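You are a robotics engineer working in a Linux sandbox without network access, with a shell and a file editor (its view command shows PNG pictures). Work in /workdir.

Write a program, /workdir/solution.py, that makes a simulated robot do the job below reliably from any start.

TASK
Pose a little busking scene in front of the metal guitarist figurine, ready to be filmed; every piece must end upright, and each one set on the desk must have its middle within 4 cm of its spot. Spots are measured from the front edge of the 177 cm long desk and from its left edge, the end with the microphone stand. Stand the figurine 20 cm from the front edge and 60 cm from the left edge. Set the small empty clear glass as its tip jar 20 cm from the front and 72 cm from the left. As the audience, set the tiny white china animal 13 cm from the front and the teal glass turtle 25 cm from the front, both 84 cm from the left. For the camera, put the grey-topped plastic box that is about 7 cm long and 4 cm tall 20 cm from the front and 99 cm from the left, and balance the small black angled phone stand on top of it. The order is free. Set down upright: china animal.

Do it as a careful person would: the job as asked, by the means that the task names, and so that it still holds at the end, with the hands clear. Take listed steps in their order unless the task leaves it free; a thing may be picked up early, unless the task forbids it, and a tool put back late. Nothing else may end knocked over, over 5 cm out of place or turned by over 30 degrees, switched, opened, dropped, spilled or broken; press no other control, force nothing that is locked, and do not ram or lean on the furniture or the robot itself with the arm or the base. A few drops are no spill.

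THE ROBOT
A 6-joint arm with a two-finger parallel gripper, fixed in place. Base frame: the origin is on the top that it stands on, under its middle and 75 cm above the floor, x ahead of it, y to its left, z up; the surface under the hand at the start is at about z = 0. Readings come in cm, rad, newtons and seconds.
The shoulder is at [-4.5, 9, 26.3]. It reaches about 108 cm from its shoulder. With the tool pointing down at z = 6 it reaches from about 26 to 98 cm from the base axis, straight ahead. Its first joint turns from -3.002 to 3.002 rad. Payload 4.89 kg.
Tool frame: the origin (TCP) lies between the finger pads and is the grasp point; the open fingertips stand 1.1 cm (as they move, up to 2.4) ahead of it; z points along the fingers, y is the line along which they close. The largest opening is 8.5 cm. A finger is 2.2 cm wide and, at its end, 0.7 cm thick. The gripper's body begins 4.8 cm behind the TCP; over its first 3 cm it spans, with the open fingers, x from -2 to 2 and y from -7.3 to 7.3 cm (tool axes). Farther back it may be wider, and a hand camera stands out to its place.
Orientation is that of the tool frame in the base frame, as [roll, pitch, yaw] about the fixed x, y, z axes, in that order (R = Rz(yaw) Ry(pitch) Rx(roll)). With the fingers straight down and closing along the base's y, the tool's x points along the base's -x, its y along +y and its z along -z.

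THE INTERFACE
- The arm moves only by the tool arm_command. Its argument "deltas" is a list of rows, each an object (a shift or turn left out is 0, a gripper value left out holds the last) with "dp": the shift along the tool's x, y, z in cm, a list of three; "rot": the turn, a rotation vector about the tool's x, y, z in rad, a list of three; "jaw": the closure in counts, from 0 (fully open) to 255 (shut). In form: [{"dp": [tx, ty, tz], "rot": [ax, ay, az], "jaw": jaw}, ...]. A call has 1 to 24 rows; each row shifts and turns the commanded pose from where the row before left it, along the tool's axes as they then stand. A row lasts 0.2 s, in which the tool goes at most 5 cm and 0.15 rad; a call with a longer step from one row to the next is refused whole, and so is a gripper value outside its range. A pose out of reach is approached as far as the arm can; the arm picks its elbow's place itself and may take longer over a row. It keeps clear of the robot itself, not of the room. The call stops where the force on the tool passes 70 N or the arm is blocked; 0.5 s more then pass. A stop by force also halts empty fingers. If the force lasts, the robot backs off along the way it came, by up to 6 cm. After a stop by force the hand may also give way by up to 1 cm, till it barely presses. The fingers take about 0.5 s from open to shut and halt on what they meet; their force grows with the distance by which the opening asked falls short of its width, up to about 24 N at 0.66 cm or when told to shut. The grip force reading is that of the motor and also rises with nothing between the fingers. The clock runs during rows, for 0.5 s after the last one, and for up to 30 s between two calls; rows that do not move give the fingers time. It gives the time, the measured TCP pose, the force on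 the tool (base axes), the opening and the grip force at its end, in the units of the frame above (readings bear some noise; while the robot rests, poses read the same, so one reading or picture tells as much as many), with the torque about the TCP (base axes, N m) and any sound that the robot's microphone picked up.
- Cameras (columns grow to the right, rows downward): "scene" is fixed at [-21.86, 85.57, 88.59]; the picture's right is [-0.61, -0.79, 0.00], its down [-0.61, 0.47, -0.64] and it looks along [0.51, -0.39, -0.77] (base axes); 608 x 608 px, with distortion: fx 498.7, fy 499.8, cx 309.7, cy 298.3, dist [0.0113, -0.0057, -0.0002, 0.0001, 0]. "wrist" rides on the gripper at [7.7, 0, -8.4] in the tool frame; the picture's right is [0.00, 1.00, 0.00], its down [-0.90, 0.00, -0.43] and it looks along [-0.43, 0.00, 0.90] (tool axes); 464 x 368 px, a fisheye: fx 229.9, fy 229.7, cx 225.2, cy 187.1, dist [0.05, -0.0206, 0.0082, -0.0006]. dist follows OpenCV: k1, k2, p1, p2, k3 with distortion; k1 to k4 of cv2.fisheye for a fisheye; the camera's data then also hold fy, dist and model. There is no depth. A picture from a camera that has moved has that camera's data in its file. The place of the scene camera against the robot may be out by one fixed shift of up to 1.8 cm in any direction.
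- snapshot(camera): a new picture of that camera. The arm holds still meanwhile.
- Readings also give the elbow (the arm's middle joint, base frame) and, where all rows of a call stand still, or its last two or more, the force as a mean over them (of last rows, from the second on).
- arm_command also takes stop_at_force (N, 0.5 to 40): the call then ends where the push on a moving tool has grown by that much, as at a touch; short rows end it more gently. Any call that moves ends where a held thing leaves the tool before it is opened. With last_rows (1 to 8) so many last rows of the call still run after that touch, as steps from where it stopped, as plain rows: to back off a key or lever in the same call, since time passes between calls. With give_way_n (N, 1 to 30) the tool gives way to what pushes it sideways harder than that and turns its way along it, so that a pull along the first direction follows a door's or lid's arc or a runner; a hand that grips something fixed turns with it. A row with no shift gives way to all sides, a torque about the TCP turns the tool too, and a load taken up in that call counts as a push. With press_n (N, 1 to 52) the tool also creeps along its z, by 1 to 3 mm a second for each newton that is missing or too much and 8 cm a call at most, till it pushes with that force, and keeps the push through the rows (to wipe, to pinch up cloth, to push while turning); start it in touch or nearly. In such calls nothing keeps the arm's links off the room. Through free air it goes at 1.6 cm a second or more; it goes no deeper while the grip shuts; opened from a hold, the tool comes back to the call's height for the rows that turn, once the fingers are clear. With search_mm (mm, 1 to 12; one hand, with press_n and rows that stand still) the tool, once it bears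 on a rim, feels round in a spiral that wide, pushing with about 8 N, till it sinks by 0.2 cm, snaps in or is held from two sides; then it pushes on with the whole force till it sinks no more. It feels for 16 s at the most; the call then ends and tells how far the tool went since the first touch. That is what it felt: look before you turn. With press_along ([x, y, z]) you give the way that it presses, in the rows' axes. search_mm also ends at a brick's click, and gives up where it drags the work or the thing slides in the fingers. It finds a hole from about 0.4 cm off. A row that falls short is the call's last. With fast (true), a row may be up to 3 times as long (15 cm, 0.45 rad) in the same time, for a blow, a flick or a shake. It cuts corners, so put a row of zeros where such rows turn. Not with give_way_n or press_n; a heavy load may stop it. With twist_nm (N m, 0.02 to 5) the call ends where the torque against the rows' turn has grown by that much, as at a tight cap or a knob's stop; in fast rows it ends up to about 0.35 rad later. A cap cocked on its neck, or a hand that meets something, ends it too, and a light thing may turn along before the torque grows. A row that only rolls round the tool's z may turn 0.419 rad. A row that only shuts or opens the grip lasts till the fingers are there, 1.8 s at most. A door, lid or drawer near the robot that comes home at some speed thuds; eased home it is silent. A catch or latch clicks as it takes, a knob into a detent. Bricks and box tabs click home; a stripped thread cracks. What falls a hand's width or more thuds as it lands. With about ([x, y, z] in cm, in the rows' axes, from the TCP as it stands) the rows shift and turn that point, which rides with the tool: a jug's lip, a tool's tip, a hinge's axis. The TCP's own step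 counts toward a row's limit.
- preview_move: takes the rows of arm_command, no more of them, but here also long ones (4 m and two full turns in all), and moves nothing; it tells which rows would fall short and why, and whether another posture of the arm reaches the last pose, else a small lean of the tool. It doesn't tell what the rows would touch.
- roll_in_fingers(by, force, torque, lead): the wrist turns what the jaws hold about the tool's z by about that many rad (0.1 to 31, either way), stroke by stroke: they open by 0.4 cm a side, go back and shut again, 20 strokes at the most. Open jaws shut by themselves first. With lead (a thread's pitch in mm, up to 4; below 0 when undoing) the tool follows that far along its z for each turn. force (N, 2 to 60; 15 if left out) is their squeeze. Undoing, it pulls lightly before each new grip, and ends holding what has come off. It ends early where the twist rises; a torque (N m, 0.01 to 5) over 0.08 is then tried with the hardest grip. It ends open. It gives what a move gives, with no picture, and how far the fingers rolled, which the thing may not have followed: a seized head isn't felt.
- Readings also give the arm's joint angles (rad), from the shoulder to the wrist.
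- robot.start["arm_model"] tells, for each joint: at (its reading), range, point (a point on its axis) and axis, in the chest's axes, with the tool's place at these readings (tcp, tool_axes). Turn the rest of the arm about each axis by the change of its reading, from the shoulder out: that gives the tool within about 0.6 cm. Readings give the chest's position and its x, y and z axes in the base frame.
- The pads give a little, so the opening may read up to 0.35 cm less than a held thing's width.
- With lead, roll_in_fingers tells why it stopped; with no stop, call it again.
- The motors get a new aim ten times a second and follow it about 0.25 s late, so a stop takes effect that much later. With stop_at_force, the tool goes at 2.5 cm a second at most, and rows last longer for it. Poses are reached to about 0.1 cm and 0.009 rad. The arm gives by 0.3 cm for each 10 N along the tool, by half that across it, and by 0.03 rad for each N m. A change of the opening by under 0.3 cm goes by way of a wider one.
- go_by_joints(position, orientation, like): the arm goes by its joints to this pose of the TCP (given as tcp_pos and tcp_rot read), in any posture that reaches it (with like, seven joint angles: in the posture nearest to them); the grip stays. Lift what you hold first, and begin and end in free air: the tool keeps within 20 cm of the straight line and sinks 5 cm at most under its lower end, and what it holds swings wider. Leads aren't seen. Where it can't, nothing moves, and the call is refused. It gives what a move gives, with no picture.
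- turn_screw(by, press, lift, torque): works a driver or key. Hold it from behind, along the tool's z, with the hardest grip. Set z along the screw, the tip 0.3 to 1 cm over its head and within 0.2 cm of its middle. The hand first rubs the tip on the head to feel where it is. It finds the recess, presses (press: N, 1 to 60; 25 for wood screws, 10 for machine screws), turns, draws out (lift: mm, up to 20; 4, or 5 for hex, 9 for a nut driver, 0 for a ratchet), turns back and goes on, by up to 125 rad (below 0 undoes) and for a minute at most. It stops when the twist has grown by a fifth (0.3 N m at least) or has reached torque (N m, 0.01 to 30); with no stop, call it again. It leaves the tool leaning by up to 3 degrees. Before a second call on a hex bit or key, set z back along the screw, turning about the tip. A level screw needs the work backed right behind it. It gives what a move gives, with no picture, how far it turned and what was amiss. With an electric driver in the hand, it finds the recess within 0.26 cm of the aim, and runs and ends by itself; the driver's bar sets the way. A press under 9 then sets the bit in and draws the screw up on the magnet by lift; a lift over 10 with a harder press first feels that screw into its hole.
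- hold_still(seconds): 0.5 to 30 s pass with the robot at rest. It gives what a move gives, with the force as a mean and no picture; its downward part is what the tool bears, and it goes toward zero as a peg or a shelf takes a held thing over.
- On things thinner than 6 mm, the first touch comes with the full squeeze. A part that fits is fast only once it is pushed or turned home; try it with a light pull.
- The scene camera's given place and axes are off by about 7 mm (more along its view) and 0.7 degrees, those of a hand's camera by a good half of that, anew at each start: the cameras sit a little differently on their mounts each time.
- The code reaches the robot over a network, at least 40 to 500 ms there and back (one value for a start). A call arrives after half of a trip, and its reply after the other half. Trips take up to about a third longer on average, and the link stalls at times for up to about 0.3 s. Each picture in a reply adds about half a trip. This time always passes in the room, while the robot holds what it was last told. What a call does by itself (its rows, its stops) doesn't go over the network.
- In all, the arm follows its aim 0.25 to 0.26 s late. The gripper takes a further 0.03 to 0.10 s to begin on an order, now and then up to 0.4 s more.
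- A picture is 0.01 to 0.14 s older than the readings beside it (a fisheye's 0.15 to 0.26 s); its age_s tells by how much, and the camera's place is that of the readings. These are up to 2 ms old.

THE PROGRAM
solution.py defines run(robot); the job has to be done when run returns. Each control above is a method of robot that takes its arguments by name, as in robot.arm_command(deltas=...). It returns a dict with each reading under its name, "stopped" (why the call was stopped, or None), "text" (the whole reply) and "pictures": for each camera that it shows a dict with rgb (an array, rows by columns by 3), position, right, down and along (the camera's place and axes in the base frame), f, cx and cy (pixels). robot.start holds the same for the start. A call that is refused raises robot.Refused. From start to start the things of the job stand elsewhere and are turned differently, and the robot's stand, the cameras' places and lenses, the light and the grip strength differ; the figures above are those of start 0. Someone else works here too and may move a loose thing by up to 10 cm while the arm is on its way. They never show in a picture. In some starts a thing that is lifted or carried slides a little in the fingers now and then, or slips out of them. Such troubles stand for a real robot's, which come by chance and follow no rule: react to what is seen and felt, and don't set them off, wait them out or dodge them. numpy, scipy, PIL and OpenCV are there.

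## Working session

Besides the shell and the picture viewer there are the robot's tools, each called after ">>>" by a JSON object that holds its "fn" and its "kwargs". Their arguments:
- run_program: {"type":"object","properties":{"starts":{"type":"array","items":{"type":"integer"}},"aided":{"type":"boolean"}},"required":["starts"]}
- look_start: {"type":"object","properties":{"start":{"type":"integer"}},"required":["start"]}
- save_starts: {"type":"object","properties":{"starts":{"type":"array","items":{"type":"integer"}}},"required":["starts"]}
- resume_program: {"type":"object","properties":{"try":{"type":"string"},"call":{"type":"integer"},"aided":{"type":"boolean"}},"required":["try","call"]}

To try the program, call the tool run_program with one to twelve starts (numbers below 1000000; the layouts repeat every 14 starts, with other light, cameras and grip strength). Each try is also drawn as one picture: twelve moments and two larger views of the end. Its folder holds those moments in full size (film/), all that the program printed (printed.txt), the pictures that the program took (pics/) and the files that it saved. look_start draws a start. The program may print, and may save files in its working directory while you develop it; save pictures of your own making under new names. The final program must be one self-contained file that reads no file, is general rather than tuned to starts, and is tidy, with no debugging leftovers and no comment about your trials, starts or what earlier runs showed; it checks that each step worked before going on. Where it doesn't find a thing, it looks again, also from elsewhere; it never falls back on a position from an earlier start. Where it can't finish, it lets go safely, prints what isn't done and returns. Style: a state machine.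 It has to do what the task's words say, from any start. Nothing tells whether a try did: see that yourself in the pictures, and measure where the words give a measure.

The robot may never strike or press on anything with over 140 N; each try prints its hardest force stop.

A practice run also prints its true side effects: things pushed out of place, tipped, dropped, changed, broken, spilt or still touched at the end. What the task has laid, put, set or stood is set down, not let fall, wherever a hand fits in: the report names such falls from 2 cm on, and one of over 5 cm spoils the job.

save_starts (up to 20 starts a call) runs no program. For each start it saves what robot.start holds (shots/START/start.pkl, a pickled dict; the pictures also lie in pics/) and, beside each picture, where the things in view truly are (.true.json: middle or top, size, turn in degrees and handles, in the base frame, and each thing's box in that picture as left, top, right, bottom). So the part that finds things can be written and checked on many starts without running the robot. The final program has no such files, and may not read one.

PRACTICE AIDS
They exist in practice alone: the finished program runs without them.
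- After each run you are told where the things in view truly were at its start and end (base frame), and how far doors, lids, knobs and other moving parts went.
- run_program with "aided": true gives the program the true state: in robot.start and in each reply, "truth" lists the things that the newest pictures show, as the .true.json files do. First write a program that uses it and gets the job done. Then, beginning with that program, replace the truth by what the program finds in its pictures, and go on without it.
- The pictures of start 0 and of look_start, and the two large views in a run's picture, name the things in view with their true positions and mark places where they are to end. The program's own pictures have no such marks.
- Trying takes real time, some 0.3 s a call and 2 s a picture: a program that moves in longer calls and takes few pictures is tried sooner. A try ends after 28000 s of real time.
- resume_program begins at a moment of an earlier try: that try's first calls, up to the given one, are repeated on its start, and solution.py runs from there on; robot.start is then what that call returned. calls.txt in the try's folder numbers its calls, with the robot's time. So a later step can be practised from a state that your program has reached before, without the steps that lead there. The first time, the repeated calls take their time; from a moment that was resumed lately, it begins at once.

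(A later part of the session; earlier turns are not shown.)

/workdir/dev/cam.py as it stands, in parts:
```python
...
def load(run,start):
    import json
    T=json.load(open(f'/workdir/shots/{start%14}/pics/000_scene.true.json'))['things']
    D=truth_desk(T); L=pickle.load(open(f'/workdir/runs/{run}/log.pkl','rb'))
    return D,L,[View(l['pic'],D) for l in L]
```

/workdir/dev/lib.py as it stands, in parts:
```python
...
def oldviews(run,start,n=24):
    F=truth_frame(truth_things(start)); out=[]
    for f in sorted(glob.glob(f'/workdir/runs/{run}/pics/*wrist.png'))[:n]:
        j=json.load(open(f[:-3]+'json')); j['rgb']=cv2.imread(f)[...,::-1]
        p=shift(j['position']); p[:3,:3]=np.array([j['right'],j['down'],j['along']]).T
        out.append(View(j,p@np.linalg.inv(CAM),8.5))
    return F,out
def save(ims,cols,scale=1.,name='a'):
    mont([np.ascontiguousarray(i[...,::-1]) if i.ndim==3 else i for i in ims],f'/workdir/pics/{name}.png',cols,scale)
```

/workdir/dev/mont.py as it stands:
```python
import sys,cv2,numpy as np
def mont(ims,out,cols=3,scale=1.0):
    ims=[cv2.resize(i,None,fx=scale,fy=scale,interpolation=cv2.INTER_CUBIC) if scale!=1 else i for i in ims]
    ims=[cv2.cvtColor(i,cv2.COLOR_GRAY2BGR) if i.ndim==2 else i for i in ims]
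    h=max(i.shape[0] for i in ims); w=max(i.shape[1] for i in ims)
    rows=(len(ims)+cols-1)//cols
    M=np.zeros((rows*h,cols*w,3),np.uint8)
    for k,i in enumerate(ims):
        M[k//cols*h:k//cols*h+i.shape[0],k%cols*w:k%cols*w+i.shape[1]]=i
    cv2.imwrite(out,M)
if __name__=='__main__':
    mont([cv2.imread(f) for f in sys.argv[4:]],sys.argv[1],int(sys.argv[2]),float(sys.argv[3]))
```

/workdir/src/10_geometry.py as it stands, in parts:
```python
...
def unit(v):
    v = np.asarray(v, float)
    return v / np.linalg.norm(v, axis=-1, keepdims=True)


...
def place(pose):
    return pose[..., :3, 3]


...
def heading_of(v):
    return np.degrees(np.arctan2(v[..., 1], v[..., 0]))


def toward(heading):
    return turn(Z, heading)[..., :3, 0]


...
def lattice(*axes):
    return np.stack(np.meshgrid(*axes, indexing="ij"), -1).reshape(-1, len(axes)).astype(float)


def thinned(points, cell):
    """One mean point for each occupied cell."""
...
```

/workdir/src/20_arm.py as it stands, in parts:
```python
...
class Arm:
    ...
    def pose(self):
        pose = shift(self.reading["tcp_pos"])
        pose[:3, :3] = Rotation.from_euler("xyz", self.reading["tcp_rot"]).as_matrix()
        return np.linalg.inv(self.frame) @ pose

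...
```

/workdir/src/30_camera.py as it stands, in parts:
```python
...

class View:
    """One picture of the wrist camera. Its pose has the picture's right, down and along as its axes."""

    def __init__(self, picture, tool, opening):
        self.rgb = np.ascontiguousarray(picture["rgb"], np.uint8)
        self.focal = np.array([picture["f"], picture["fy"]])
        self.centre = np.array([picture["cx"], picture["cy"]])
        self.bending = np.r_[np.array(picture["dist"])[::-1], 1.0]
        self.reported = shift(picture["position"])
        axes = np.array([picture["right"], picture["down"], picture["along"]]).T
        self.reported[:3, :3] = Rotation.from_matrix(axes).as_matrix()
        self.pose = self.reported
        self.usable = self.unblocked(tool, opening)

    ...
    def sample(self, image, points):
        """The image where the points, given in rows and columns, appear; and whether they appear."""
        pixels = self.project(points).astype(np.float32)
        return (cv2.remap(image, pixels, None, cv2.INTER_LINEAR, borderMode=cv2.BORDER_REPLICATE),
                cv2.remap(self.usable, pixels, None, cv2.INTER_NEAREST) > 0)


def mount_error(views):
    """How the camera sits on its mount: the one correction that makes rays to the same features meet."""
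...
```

View /workdir/pics/a.png

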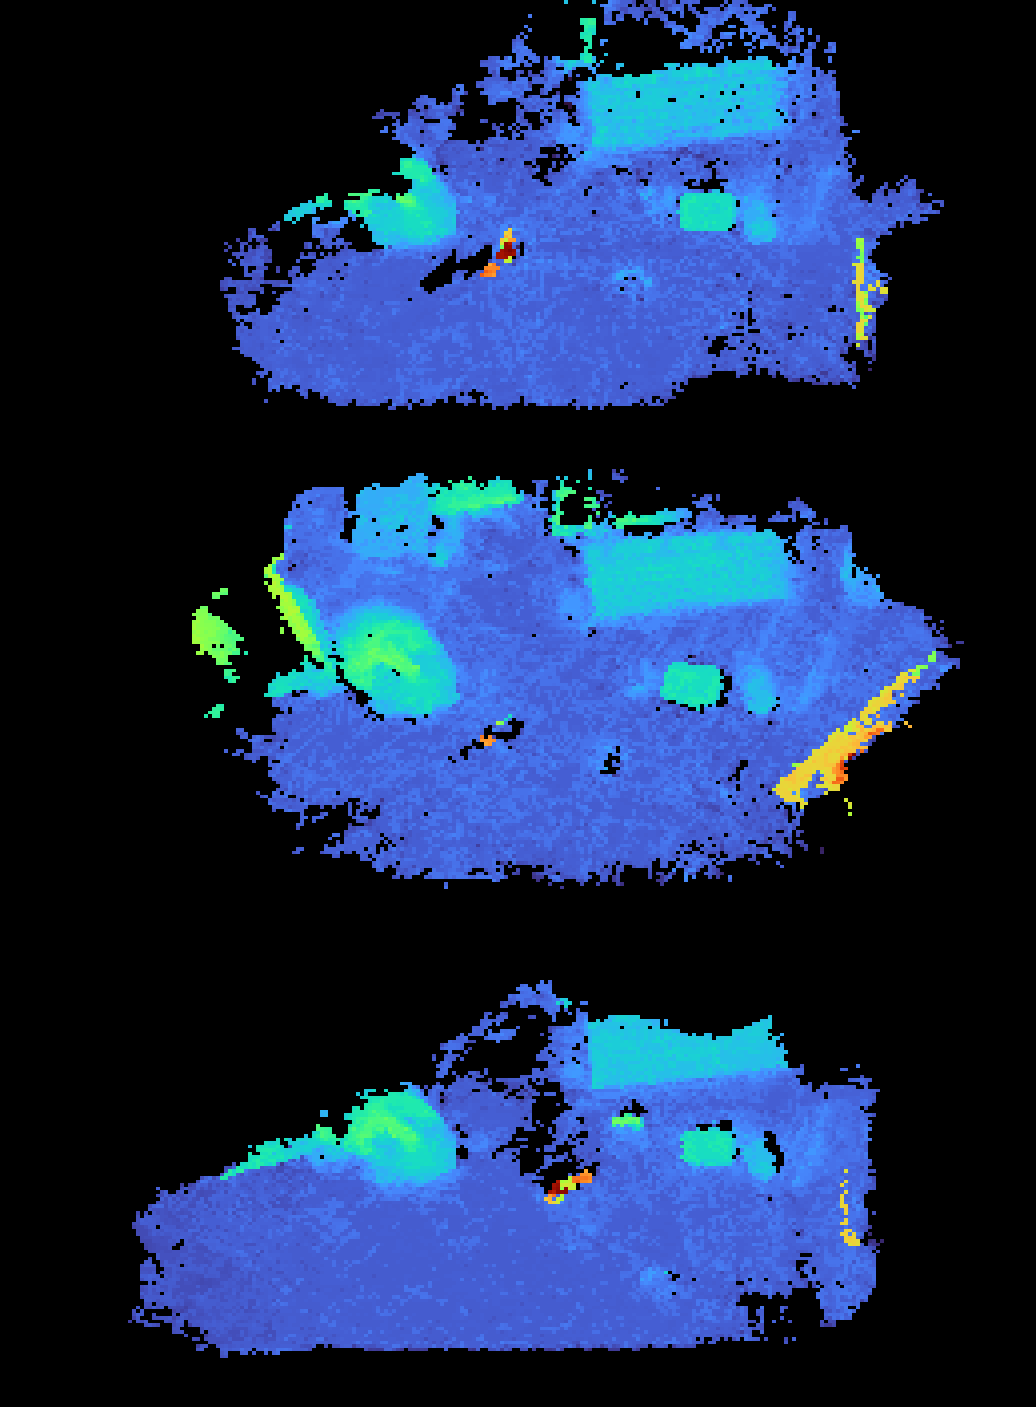

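```bash
cd /workdir
python3 - <<'EOF'
s=open('/workdir/src/30_camera.py').read()
s=s.replace('''        self.focal = np''','''        self.tones = tones_of(self.rgb)
        self.focal = np''')
s=s.replace('''class View:''','''def tones_of(rgb):
    """Brightness, redness and blueness as logarithms, so that light and shade leave the last two alone."""
    red, green, blue = np.moveaxis(np.log(np.float32(rgb) + 12), -1, 0)
    return np.stack([(red + 2 * green + blue) / 4, red - green, blue - green], -1)


class View:''')
open('/workdir/src/30_camera.py','w').write(s)
EOF
cat > src/45_desk.py <<'EOF'
# ---------------------------------------------------------------- the desk's edges


def strongest_edge(views, low, high, headings, cell=0.4):
    """The straight edge in the desk's plane that all views agree on: its normal, its offset and its length.

    What lies above or below that plane is drawn elsewhere by each view and so drops out.
    """
    xs, ys = np.arange(low[0], high[0], cell), np.arange(low[1], high[1], cell)
    ground = lattice(xs, ys, [0]).reshape(len(xs), len(ys), 3)
    slopes, sizes = [], []
    for view in views:
        tones, seen = view.sample(view.tones, ground)
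        slope = np.stack(np.gradient(cv2.GaussianBlur(tones, None, 1.2) * [1, 3, 3], cell, axis=(0, 1)), -1)
        seen &= np.linalg.norm(ground - place(view.pose), axis=-1) < 2.4 * place(view.pose)[2]
        slopes.append(slope.astype(np.float32))
        sizes.append(np.where(ndimage.minimum_filter(seen, 7), np.linalg.norm(slope, axis=(2, 3)), np.inf))
    rows, columns = np.nonzero((np.isfinite(sizes).sum(0) >= 2) & (np.min(sizes, 0) > 0.06))
    weakest = np.argmin(sizes, 0)[rows, columns]
    votes = np.array(slopes)[weakest, rows, columns] / (np.array(sizes)[weakest, rows, columns, None, None] + 0.15)
    best = (X, 0.0, 0.0)
    for normal in toward(headings) if len(votes) else []:
        offsets = ground[rows, columns] @ normal
        bins = np.rint((offsets - offsets.min()) / (cell / 2)).astype(int)
        sums = ndimage.gaussian_filter1d([np.bincount(bins, vote) for vote in (votes @ normal[:2]).T], 2.0)
        lengths = np.linalg.norm(sums, axis=0) * 2 * cell
        if lengths.max() > best[2]:
            best = (normal, offsets.min() + np.argmax(lengths) * cell / 2, lengths.max())
    return best


EOF
cat > dev/s4.py <<'EOF'
from lib import *
for s in (1,2,6):
    F,V=oldviews(f'008_start{s}',s); t=time.time(); E=mount_error(V[:3])
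    for v in V: v.pose=np.linalg.inv(F)@v.reported@E
    c=place(V[0].pose)
    n,o,l=strongest_edge(V[:3],c-100,c+100,np.arange(0,180,.5))
    print(s,c,place(E),heading_of(n),o,l,time.time()-t)
    n,o,l=strongest_edge(V[:3],[c[0]-100,5],c+100,np.arange(0,180,.5)); print('  other',heading_of(n),o,l)
    n,o,l=strongest_edge(V[:3],c-100,[c[0]+100,-5],np.arange(0,180,.5)); print('  other',heading_of(n),o,l)
    E=mount_error(V[:10])
    for v in V: v.pose=np.linalg.inv(F)@v.reported@E
    n,o,l=strongest_edge(V[:10],[-20,-8],[130,8],np.arange(87,93,.1),.25); print('  front',heading_of(n),o,l)
    n,o,l=strongest_edge(V[:10],[-40,2],[100,26],[0],.25); print('  left',heading_of(n),o,l)
    n,o,l=strongest_edge(V[:10],[5,2],[100,26],[0],.25); print('  left other',heading_of(n),o,l)
EOF
cd dev && python3 s4.py
```

```text
1 [94.81 27.44 55.93] [ 0.2  -0.01 -0.  ] 99.0 43.14259792466984 26.21953195237378 2.003105640411377
  other 99.5 42.23382041645274 26.29201654608686
  other 89.99999999999999 -35.15705269125834 15.694065393622607
  front 89.79999999999984 0.2138450455780898 45.52633749408106
  left 0.0 0.625 10.085653197184405
  left other 0.0 70.625 2.234901840038232
2 [89.62 31.31 60.88] [ 0.36 -0.09 -0.03] 89.5 0.4646397502541575 38.178272933911906 2.5714430809020996
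  other 99.5 41.65234854808193 35.10810518735385
  other 179.5 -47.4629022141832 15.084477538826642
  front 91.19999999999976 -2.146316482406421 27.29254763727167
  left 0.0 -15.0 4.726988949456693
  left other 0.0 70.125 1.5776056669844813
6 [84.21 15.56 56.27] [ 0.25 -0.02 -0.  ] 89.5 0.9336941155222505 38.46333977804299 1.9102582931518555
  other 95.5 35.84669535735313 21.283401889238842
  other 88.5 -41.114331250662346 5.852241111175876
  front 89.79999999999984 0.3475747202872608 48.89576740727933
  left 0.0 0.875 16.73810255392174
  left other 0.0 80.625 2.010560479446657
```

```bash
cd /workdir/dev && cat > s5.py <<'EOF'
from lib import *
import warnings; warnings.simplefilter('ignore')
ims=[]
for s in (1,2,6):
    F,V=oldviews(f'008_start{s}',s); E=mount_error(V[:10])
    for v in V: v.pose=np.linalg.inv(F)@v.reported@E
    xs,ys=np.arange(-25,150,.3),np.arange(45,-20,-.3)
    g=lattice(xs,ys,[0]).reshape(len(xs),len(ys),3).transpose(1,0,2)
    for W in (V[:3],V[3:10]):
        S=[]
        for v in W:
            c,k=v.sample(v.rgb,g); S.append(np.where(k[...,None],c,np.nan))
        im=np.nan_to_num(np.nanmedian(S,0)).astype(np.uint8)
        im[150,::10]=255; im[::10,83]=255
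        ims.append(im)
save(ims,2,1.2)
EOF
python3 s5.py
```

```text
(no output)
```

View /workdir/pics/a.png

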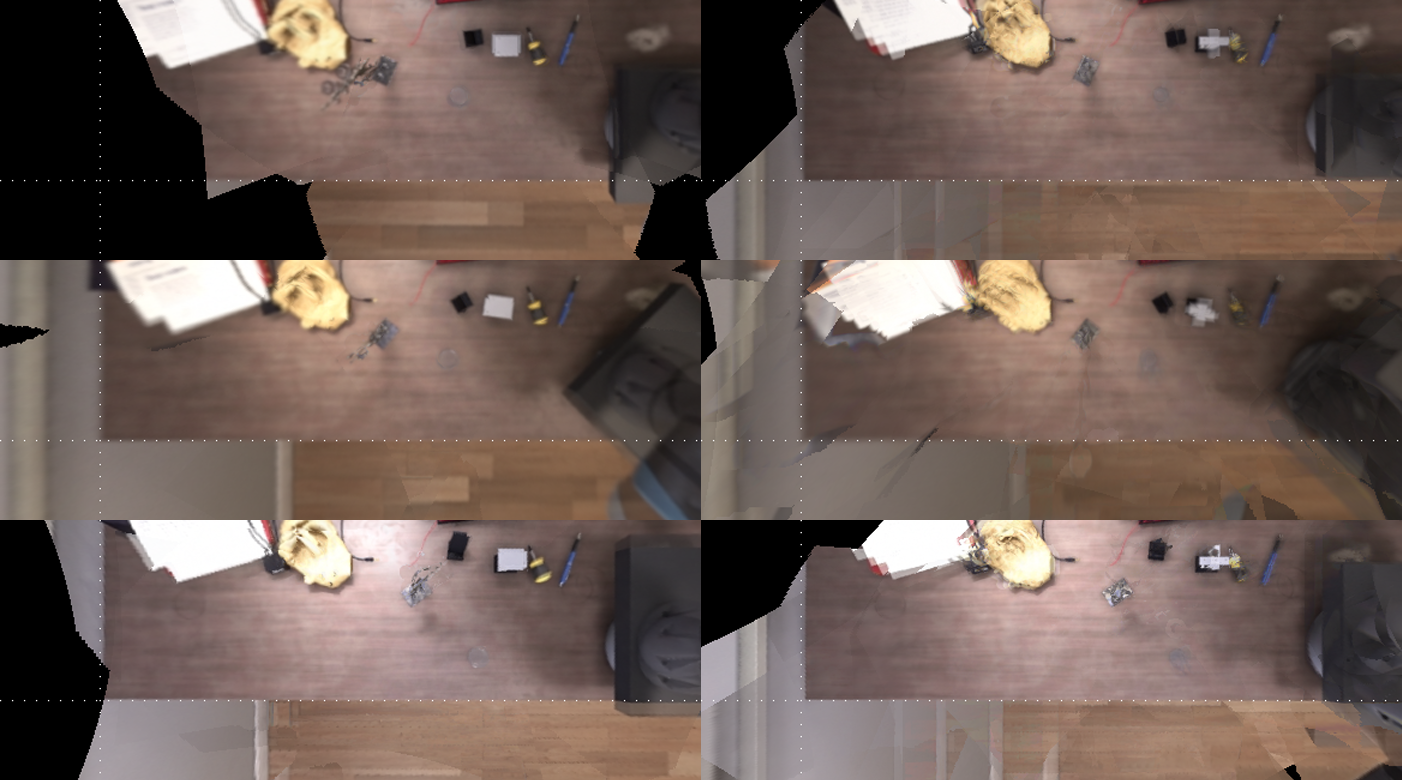

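```bash
cd /workdir && cat > src/45_desk.py <<'EOF'
# ---------------------------------------------------------------- the desk's edges


def desk_picture(views, low, high, cell):
    """Points of the desk's plane, their tones as most views see them, and whether any view does."""
    xs, ys = np.arange(low[0], high[0], cell), np.arange(low[1], high[1], cell)
    ground = lattice(xs, ys, [0]).reshape(len(xs), len(ys), 3)
    tones, seen = map(np.array, zip(*[view.sample(view.tones, ground) for view in views]))
    seen &= [np.linalg.norm(ground - place(view.pose), axis=-1) < 2.2 * place(view.pose)[2] for view in views]
    layers = np.ma.masked_array(tones, np.repeat(~seen[..., None], 3, -1))
    return ground, np.ma.median(layers, axis=0).filled(0), seen.any(0)


def longest_edge(views, low, high, headings, origin, reach, cell=0.4):
    """The longest straight step in colour within reach of an origin: its outward normal, distance and length."""
    ground, tones, seen = desk_picture(views, low, high, cell)
    slopes = np.stack(np.gradient(cv2.GaussianBlur(tones[..., 1:], None, 0.7 / cell), cell, axis=(0, 1)), -1)
    steep = np.linalg.norm(slopes, axis=(2, 3))
    edgy = ndimage.minimum_filter(seen, int(3 / cell)) & (steep > 0.01)
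    votes, points = slopes[edgy] / (steep[edgy, None, None] + 0.05), ground[edgy] - origin
    best, count = (X, 0.0, 0.0), int(reach[1] / cell * 2)
    for normal in toward(headings):
        bins = np.rint(points @ normal / cell * 2).astype(int)
        near = (bins >= reach[0] / cell * 2) & (bins < count)
        sums = np.array([np.bincount(bins[near], vote, count) for vote in (votes[near] @ normal[:2]).T], float)
        lengths = np.linalg.norm(ndimage.gaussian_filter1d(sums, 2.0), axis=0) * 2 * cell
        if lengths.max() > best[2]:
            best = (normal, np.argmax(lengths) * cell / 2, lengths.max())
    return best


EOF
cat > dev/s4.py <<'EOF'
from lib import *
for s in (1,2,6):
    F,V=oldviews(f'008_start{s}',s); t=time.time(); E=mount_error(V[:3]); b=place(np.linalg.inv(F))
    for v in V: v.pose=np.linalg.inv(F)@v.reported@E
    c=place(V[0].pose)
    n,o,l=longest_edge(V[:3],c-100,c+100,np.arange(0,360,.5),b,(3,35))
    print(s,c,b,heading_of(n),o,l,time.time()-t)
    n,o,l=longest_edge(V[:3],[c[0]-100,5],c+100,np.arange(0,360,.5),b,(3,35)); print('  other',heading_of(n),o,l)
    n,o,l=longest_edge(V[:3],c-100,[c[0]+100,-5],np.arange(0,360,.5),b,(3,35)); print('  other',heading_of(n),o,l)
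    E=mount_error(V[:10])
    for v in V: v.pose=np.linalg.inv(F)@v.reported@E
    n,o,l=longest_edge(V[:10],[-20,-8],[130,8],np.arange(267,273,.1),b,(3,35),.25); print('  front',heading_of(n),o,l)
    n,o,l=longest_edge(V[:10],[-40,1],[100,26],[180],b,(20,177),.25); print('  left',heading_of(n),o,l)
    n,o,l=longest_edge(V[:10],[5,1],[100,26],[180],b,(20,177),.25); print('  left other',heading_of(n),o,l)
    n,o,l=longest_edge(V[:10],[-40,1],[-2,26],[180],b,(20,177),.25); print('  left other',heading_of(n),o,l)
EOF
cd dev && python3 s4.py
```

```text
1 [94.81 27.44 55.93] [137.  14.   0.] -90.00000000000001 14.200000000000001 37.375969602648276 3.0361924171447754
  other 85.5 34.800000000000004 34.305471433486645
  other -93.00000000000003 29.200000000000003 11.70266763882697
  front -88.89999999999908 13.375 39.29803153394263
  left 180.0 136.25 13.345579885558895
  left other 180.0 48.875 2.219238179016678
  left other 180.0 145.75 1.6790261371408135
2 [89.62 31.31 60.88] [132.04  14.01   0.  ] -137.00000000000003 31.6 39.65909139478063 3.090818405151367
  other 85.5 34.800000000000004 31.1772424146287
  other -140.5 28.8 26.194092679045855
  front -88.39999999999894 13.125 40.06824099719319
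  left 180.0 131.375 12.321309538949171
  left other 180.0 43.125 2.2219725921847724
  left other 180.0 151.5 4.611527380365679
6 [84.21 15.56 56.27] [137.  14.   0.] -91.0 14.600000000000001 47.845640253995015 2.647233247756958
  other 89.5 17.0 28.922584724624336
  other -135.0 8.8 16.773299104824783
  front -89.89999999999931 13.875 41.93207326381412
  left 180.0 136.125 14.128830089705616
  left other 180.0 39.875 2.205815070837903
  left other 180.0 145.625 6.784937608891106
```

```bash
cd /workdir && cat > src/40_stereo.py <<'EOF'
# ---------------------------------------------------------------- surfaces by stereo


class StereoPair:
    """Distances from two views, both redrawn so that each row is a plane through the two cameras."""

    PER_RADIAN, COLUMNS, ROWS = 240.0, 540, 420

    def __init__(self, first, second, nearest):
        way = place(second.pose) - place(first.pose)
        base, ahead = np.linalg.norm(way), sum(view.pose[:3, :3] @ [0, -0.2, 1] for view in (first, second))
        down = unit(np.cross(ahead, way))
        self.eye, self.axes = place(first.pose), np.array([unit(way), down, np.cross(unit(way), down)]).T
        reach = 16 * int(self.PER_RADIAN * base / nearest / 16 + 1)
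        along, around = np.meshgrid((np.arange(-reach, self.COLUMNS) - self.COLUMNS / 2) / self.PER_RADIAN,
                                    (np.arange(self.ROWS) - self.ROWS / 2) / self.PER_RADIAN)
        rays = np.dstack([np.sin(along), np.cos(along) * np.sin(around), np.cos(along) * np.cos(around)]) @ self.axes.T
        (left, seen_left), (right, seen_right) = [view.sample(view.rgb, place(view.pose) + rays)
                                                  for view in (first, second)]
        matcher = cv2.StereoSGBM_create(0, reach, 3, P1=200, P2=1600, disp12MaxDiff=1, uniquenessRatio=12,
                                        speckleWindowSize=40, speckleRange=1, mode=cv2.STEREO_SGBM_MODE_HH4)
        offset = matcher.compute(left, right) / 16.0
        partner = (np.arange(offset.shape[1]) - offset).astype(int).clip(0, offset.shape[1] - 1)
        good = (offset > 8) & seen_left & np.take_along_axis(seen_right, partner, 1)
        parallax = np.maximum(offset, 1) / self.PER_RADIAN
        distance = np.where(good, base * np.cos(along - parallax) / np.sin(parallax), np.nan)
        self.distance = distance[:, reach:].astype(np.float32)
        self.points = (self.eye + rays * distance[..., None])[distance < 4 * nearest].astype(np.float32)

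    def gaps(self, points):
        """How far behind each point this pair sees a surface; nan where it sees none."""
        x, y, z = ((points - self.eye) @ self.axes).T
        column = np.rint(np.arctan2(x, np.hypot(y, z)) * self.PER_RADIAN + self.COLUMNS / 2).astype(int)
        row = np.rint(np.arctan2(y, z) * self.PER_RADIAN + self.ROWS / 2).astype(int)
        inside = (column >= 0) & (column < self.COLUMNS) & (row >= 0) & (row < self.ROWS)
        return np.where(inside, self.distance[row * inside, column * inside] - np.sqrt(x * x + y * y + z * z), np.nan)


def scanned_surfaces(views, nearest, cell, wanted):
    """The wanted points of surfaces on which several pairs of the views agree."""
    pairs = [StereoPair(a, b, nearest) for a, b in combinations(views, 2)
             if 0.35 < np.linalg.norm(place(a.pose) - place(b.pose)) / nearest < 1.3
             and a.pose[:3, 2] @ b.pose[:3, 2] > 0.5]
    points = np.vstack([np.empty((0, 3))] + [thinned(pair.points[wanted(pair.points)], cell) for pair in pairs])
    points = thinned(points, cell)
    agree, through = np.zeros((2, len(points)))
    for pair in pairs:
        gaps = pair.gaps(points)
        agree += np.abs(gaps) < 1.2 * cell
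        through += gaps > 2 * cell
    return points[(agree >= 3) & (agree > through)]


EOF
cat > dev/s2.py <<'EOF'
from lib import *
def hmap(P,lo,hi,res,z0,z1):
    k=np.all((P[:,:2]>lo)&(P[:,:2]<hi),1)&(P[:,2]>z0-2)&(P[:,2]<z1+30); P=P[k]
    H=np.full((int((hi[1]-lo[1])/res)+1,int((hi[0]-lo[0])/res)+1),-99.)
    np.maximum.at(H,(((hi[1]-P[:,1])/res).astype(int),((P[:,0]-lo[0])/res).astype(int)),P[:,2])
    im=cv2.applyColorMap((np.clip((H-z0)/(z1-z0),0,1)*255).astype(np.uint8),cv2.COLORMAP_TURBO)[...,::-1].copy(); im[H<-90]=0
    return im
if __name__=='__main__':
  ims=[]
  for s in (1,2):
    F,V=oldviews(f'008_start{s}',s); E=mount_error(V)
    for v in V: v.pose=np.linalg.inv(F)@v.reported@E
    t=time.time()
    P=scanned_surfaces(V[14:22],13,.3,lambda p:np.linalg.norm(p-[60,73,26],axis=1)<22)
    print(len(P),time.time()-t)
    ims.append(cv2.resize(hmap(P[P[:,2]<31],(40,64),(85,85),.3,22,32),None,fx=4.5,fy=4.5,interpolation=0))
    k=(P[:,1]>72)&(P[:,1]<74); ims.append(cv2.resize(hmap(P[k][:,[0,2,1]],(48,22),(66,32),.1,72,74),None,fx=3.5,fy=3.5,interpolation=0))
    t=time.time()
    P=scanned_surfaces(V[:14],20,.6,lambda p:p[:,2]>.9)
    print(len(P),time.time()-t)
    ims.append(cv2.resize(hmap(P,(10,-5),(150,90),.6,-2,45),None,fx=2.8,fy=2.2,interpolation=0))
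    ims.append(cv2.resize(hmap(P[:,[0,2,1]],(10,-5),(150,90),.6,0,90),None,fx=2.8,fy=2.2,interpolation=0))
  save(ims,2)
EOF
cd dev && python3 s2.py; python3 -c "
import pickle;s=pickle.load(open('/workdir/shots/0/start.pkl','rb'));print(s['arm_model']['range'])"
```

```text
19495 7.886664867401123
19962 9.067254543304443
17494 8.85393500328064
27529 10.595653772354126
[[-2.96706, 2.96706], [-1.65806, 1.95477], [0.0, 0.0], [0.03491, 2.86234], [-1.15192, 4.76475], [-2.96706, 2.96706], [-3.05433, 3.05433]]
```

View /workdir/pics/a.png

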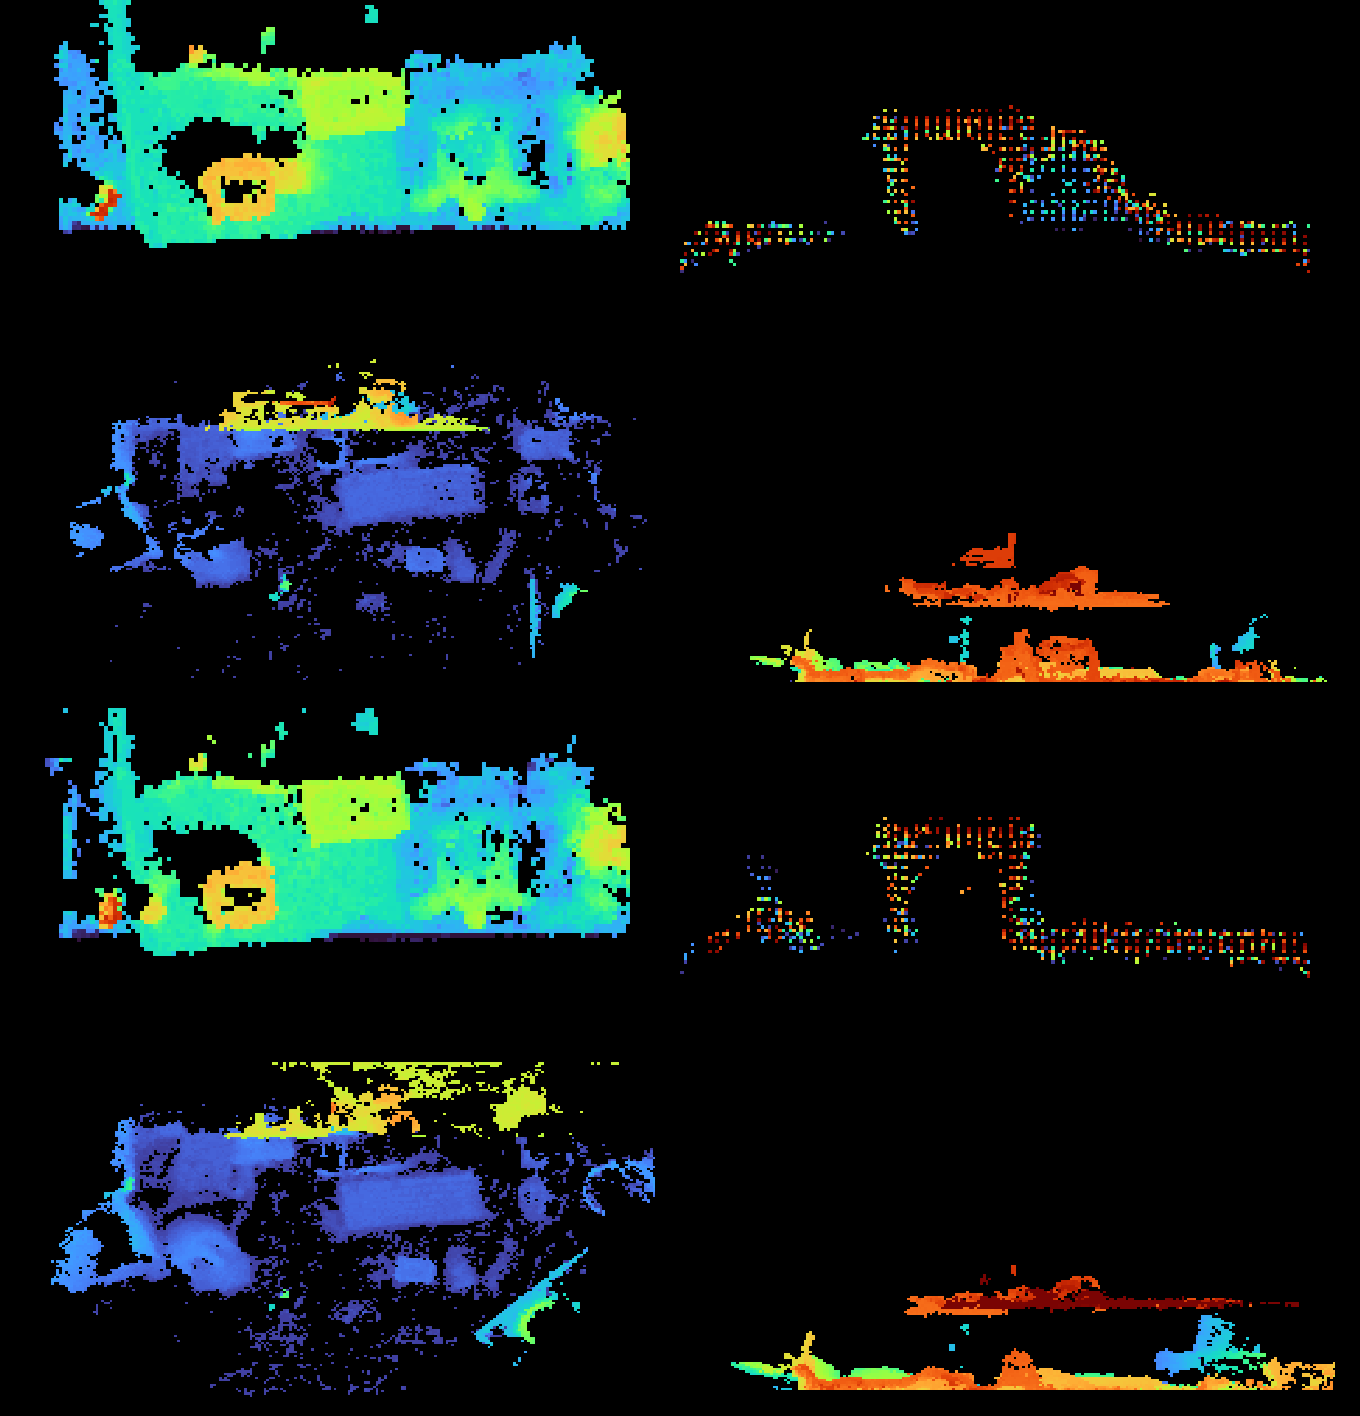

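```bash
cd /workdir && python3 - <<'EOF'
s=open('src/40_stereo.py').read()
a=s.index("    agree, through = np.zeros")
s=s[:a]+'''    for _ in range(3):
        agree, through, pull = np.zeros(len(points)), np.zeros(len(points)), np.zeros_like(points)
        for pair in pairs:
            gaps = pair.gaps(points)
            near = np.abs(gaps) < 2 * cell
            pull[near] += gaps[near, None] * unit(points[near] - pair.eye)
            agree += near
            through += gaps > 2 * cell
        points = (points + pull / np.maximum(agree, 1)[:, None])[(agree >= 3) & (agree > through)]
    return thinned(points, cell)


'''
open('src/40_stereo.py','w').write(s)
s=open('dev/s2.py').read()
s=s.replace("lambda p:p[:,2]>.9)","lambda p:p[:,2]>.9); P=P[P[:,2]>1.1]")
open('dev/s2.py','w').write(s)
EOF
cd dev && python3 s2.py
```

```text
11336 8.628560304641724
11371 10.378679037094116
10437 8.88224983215332
14530 10.933886051177979
```

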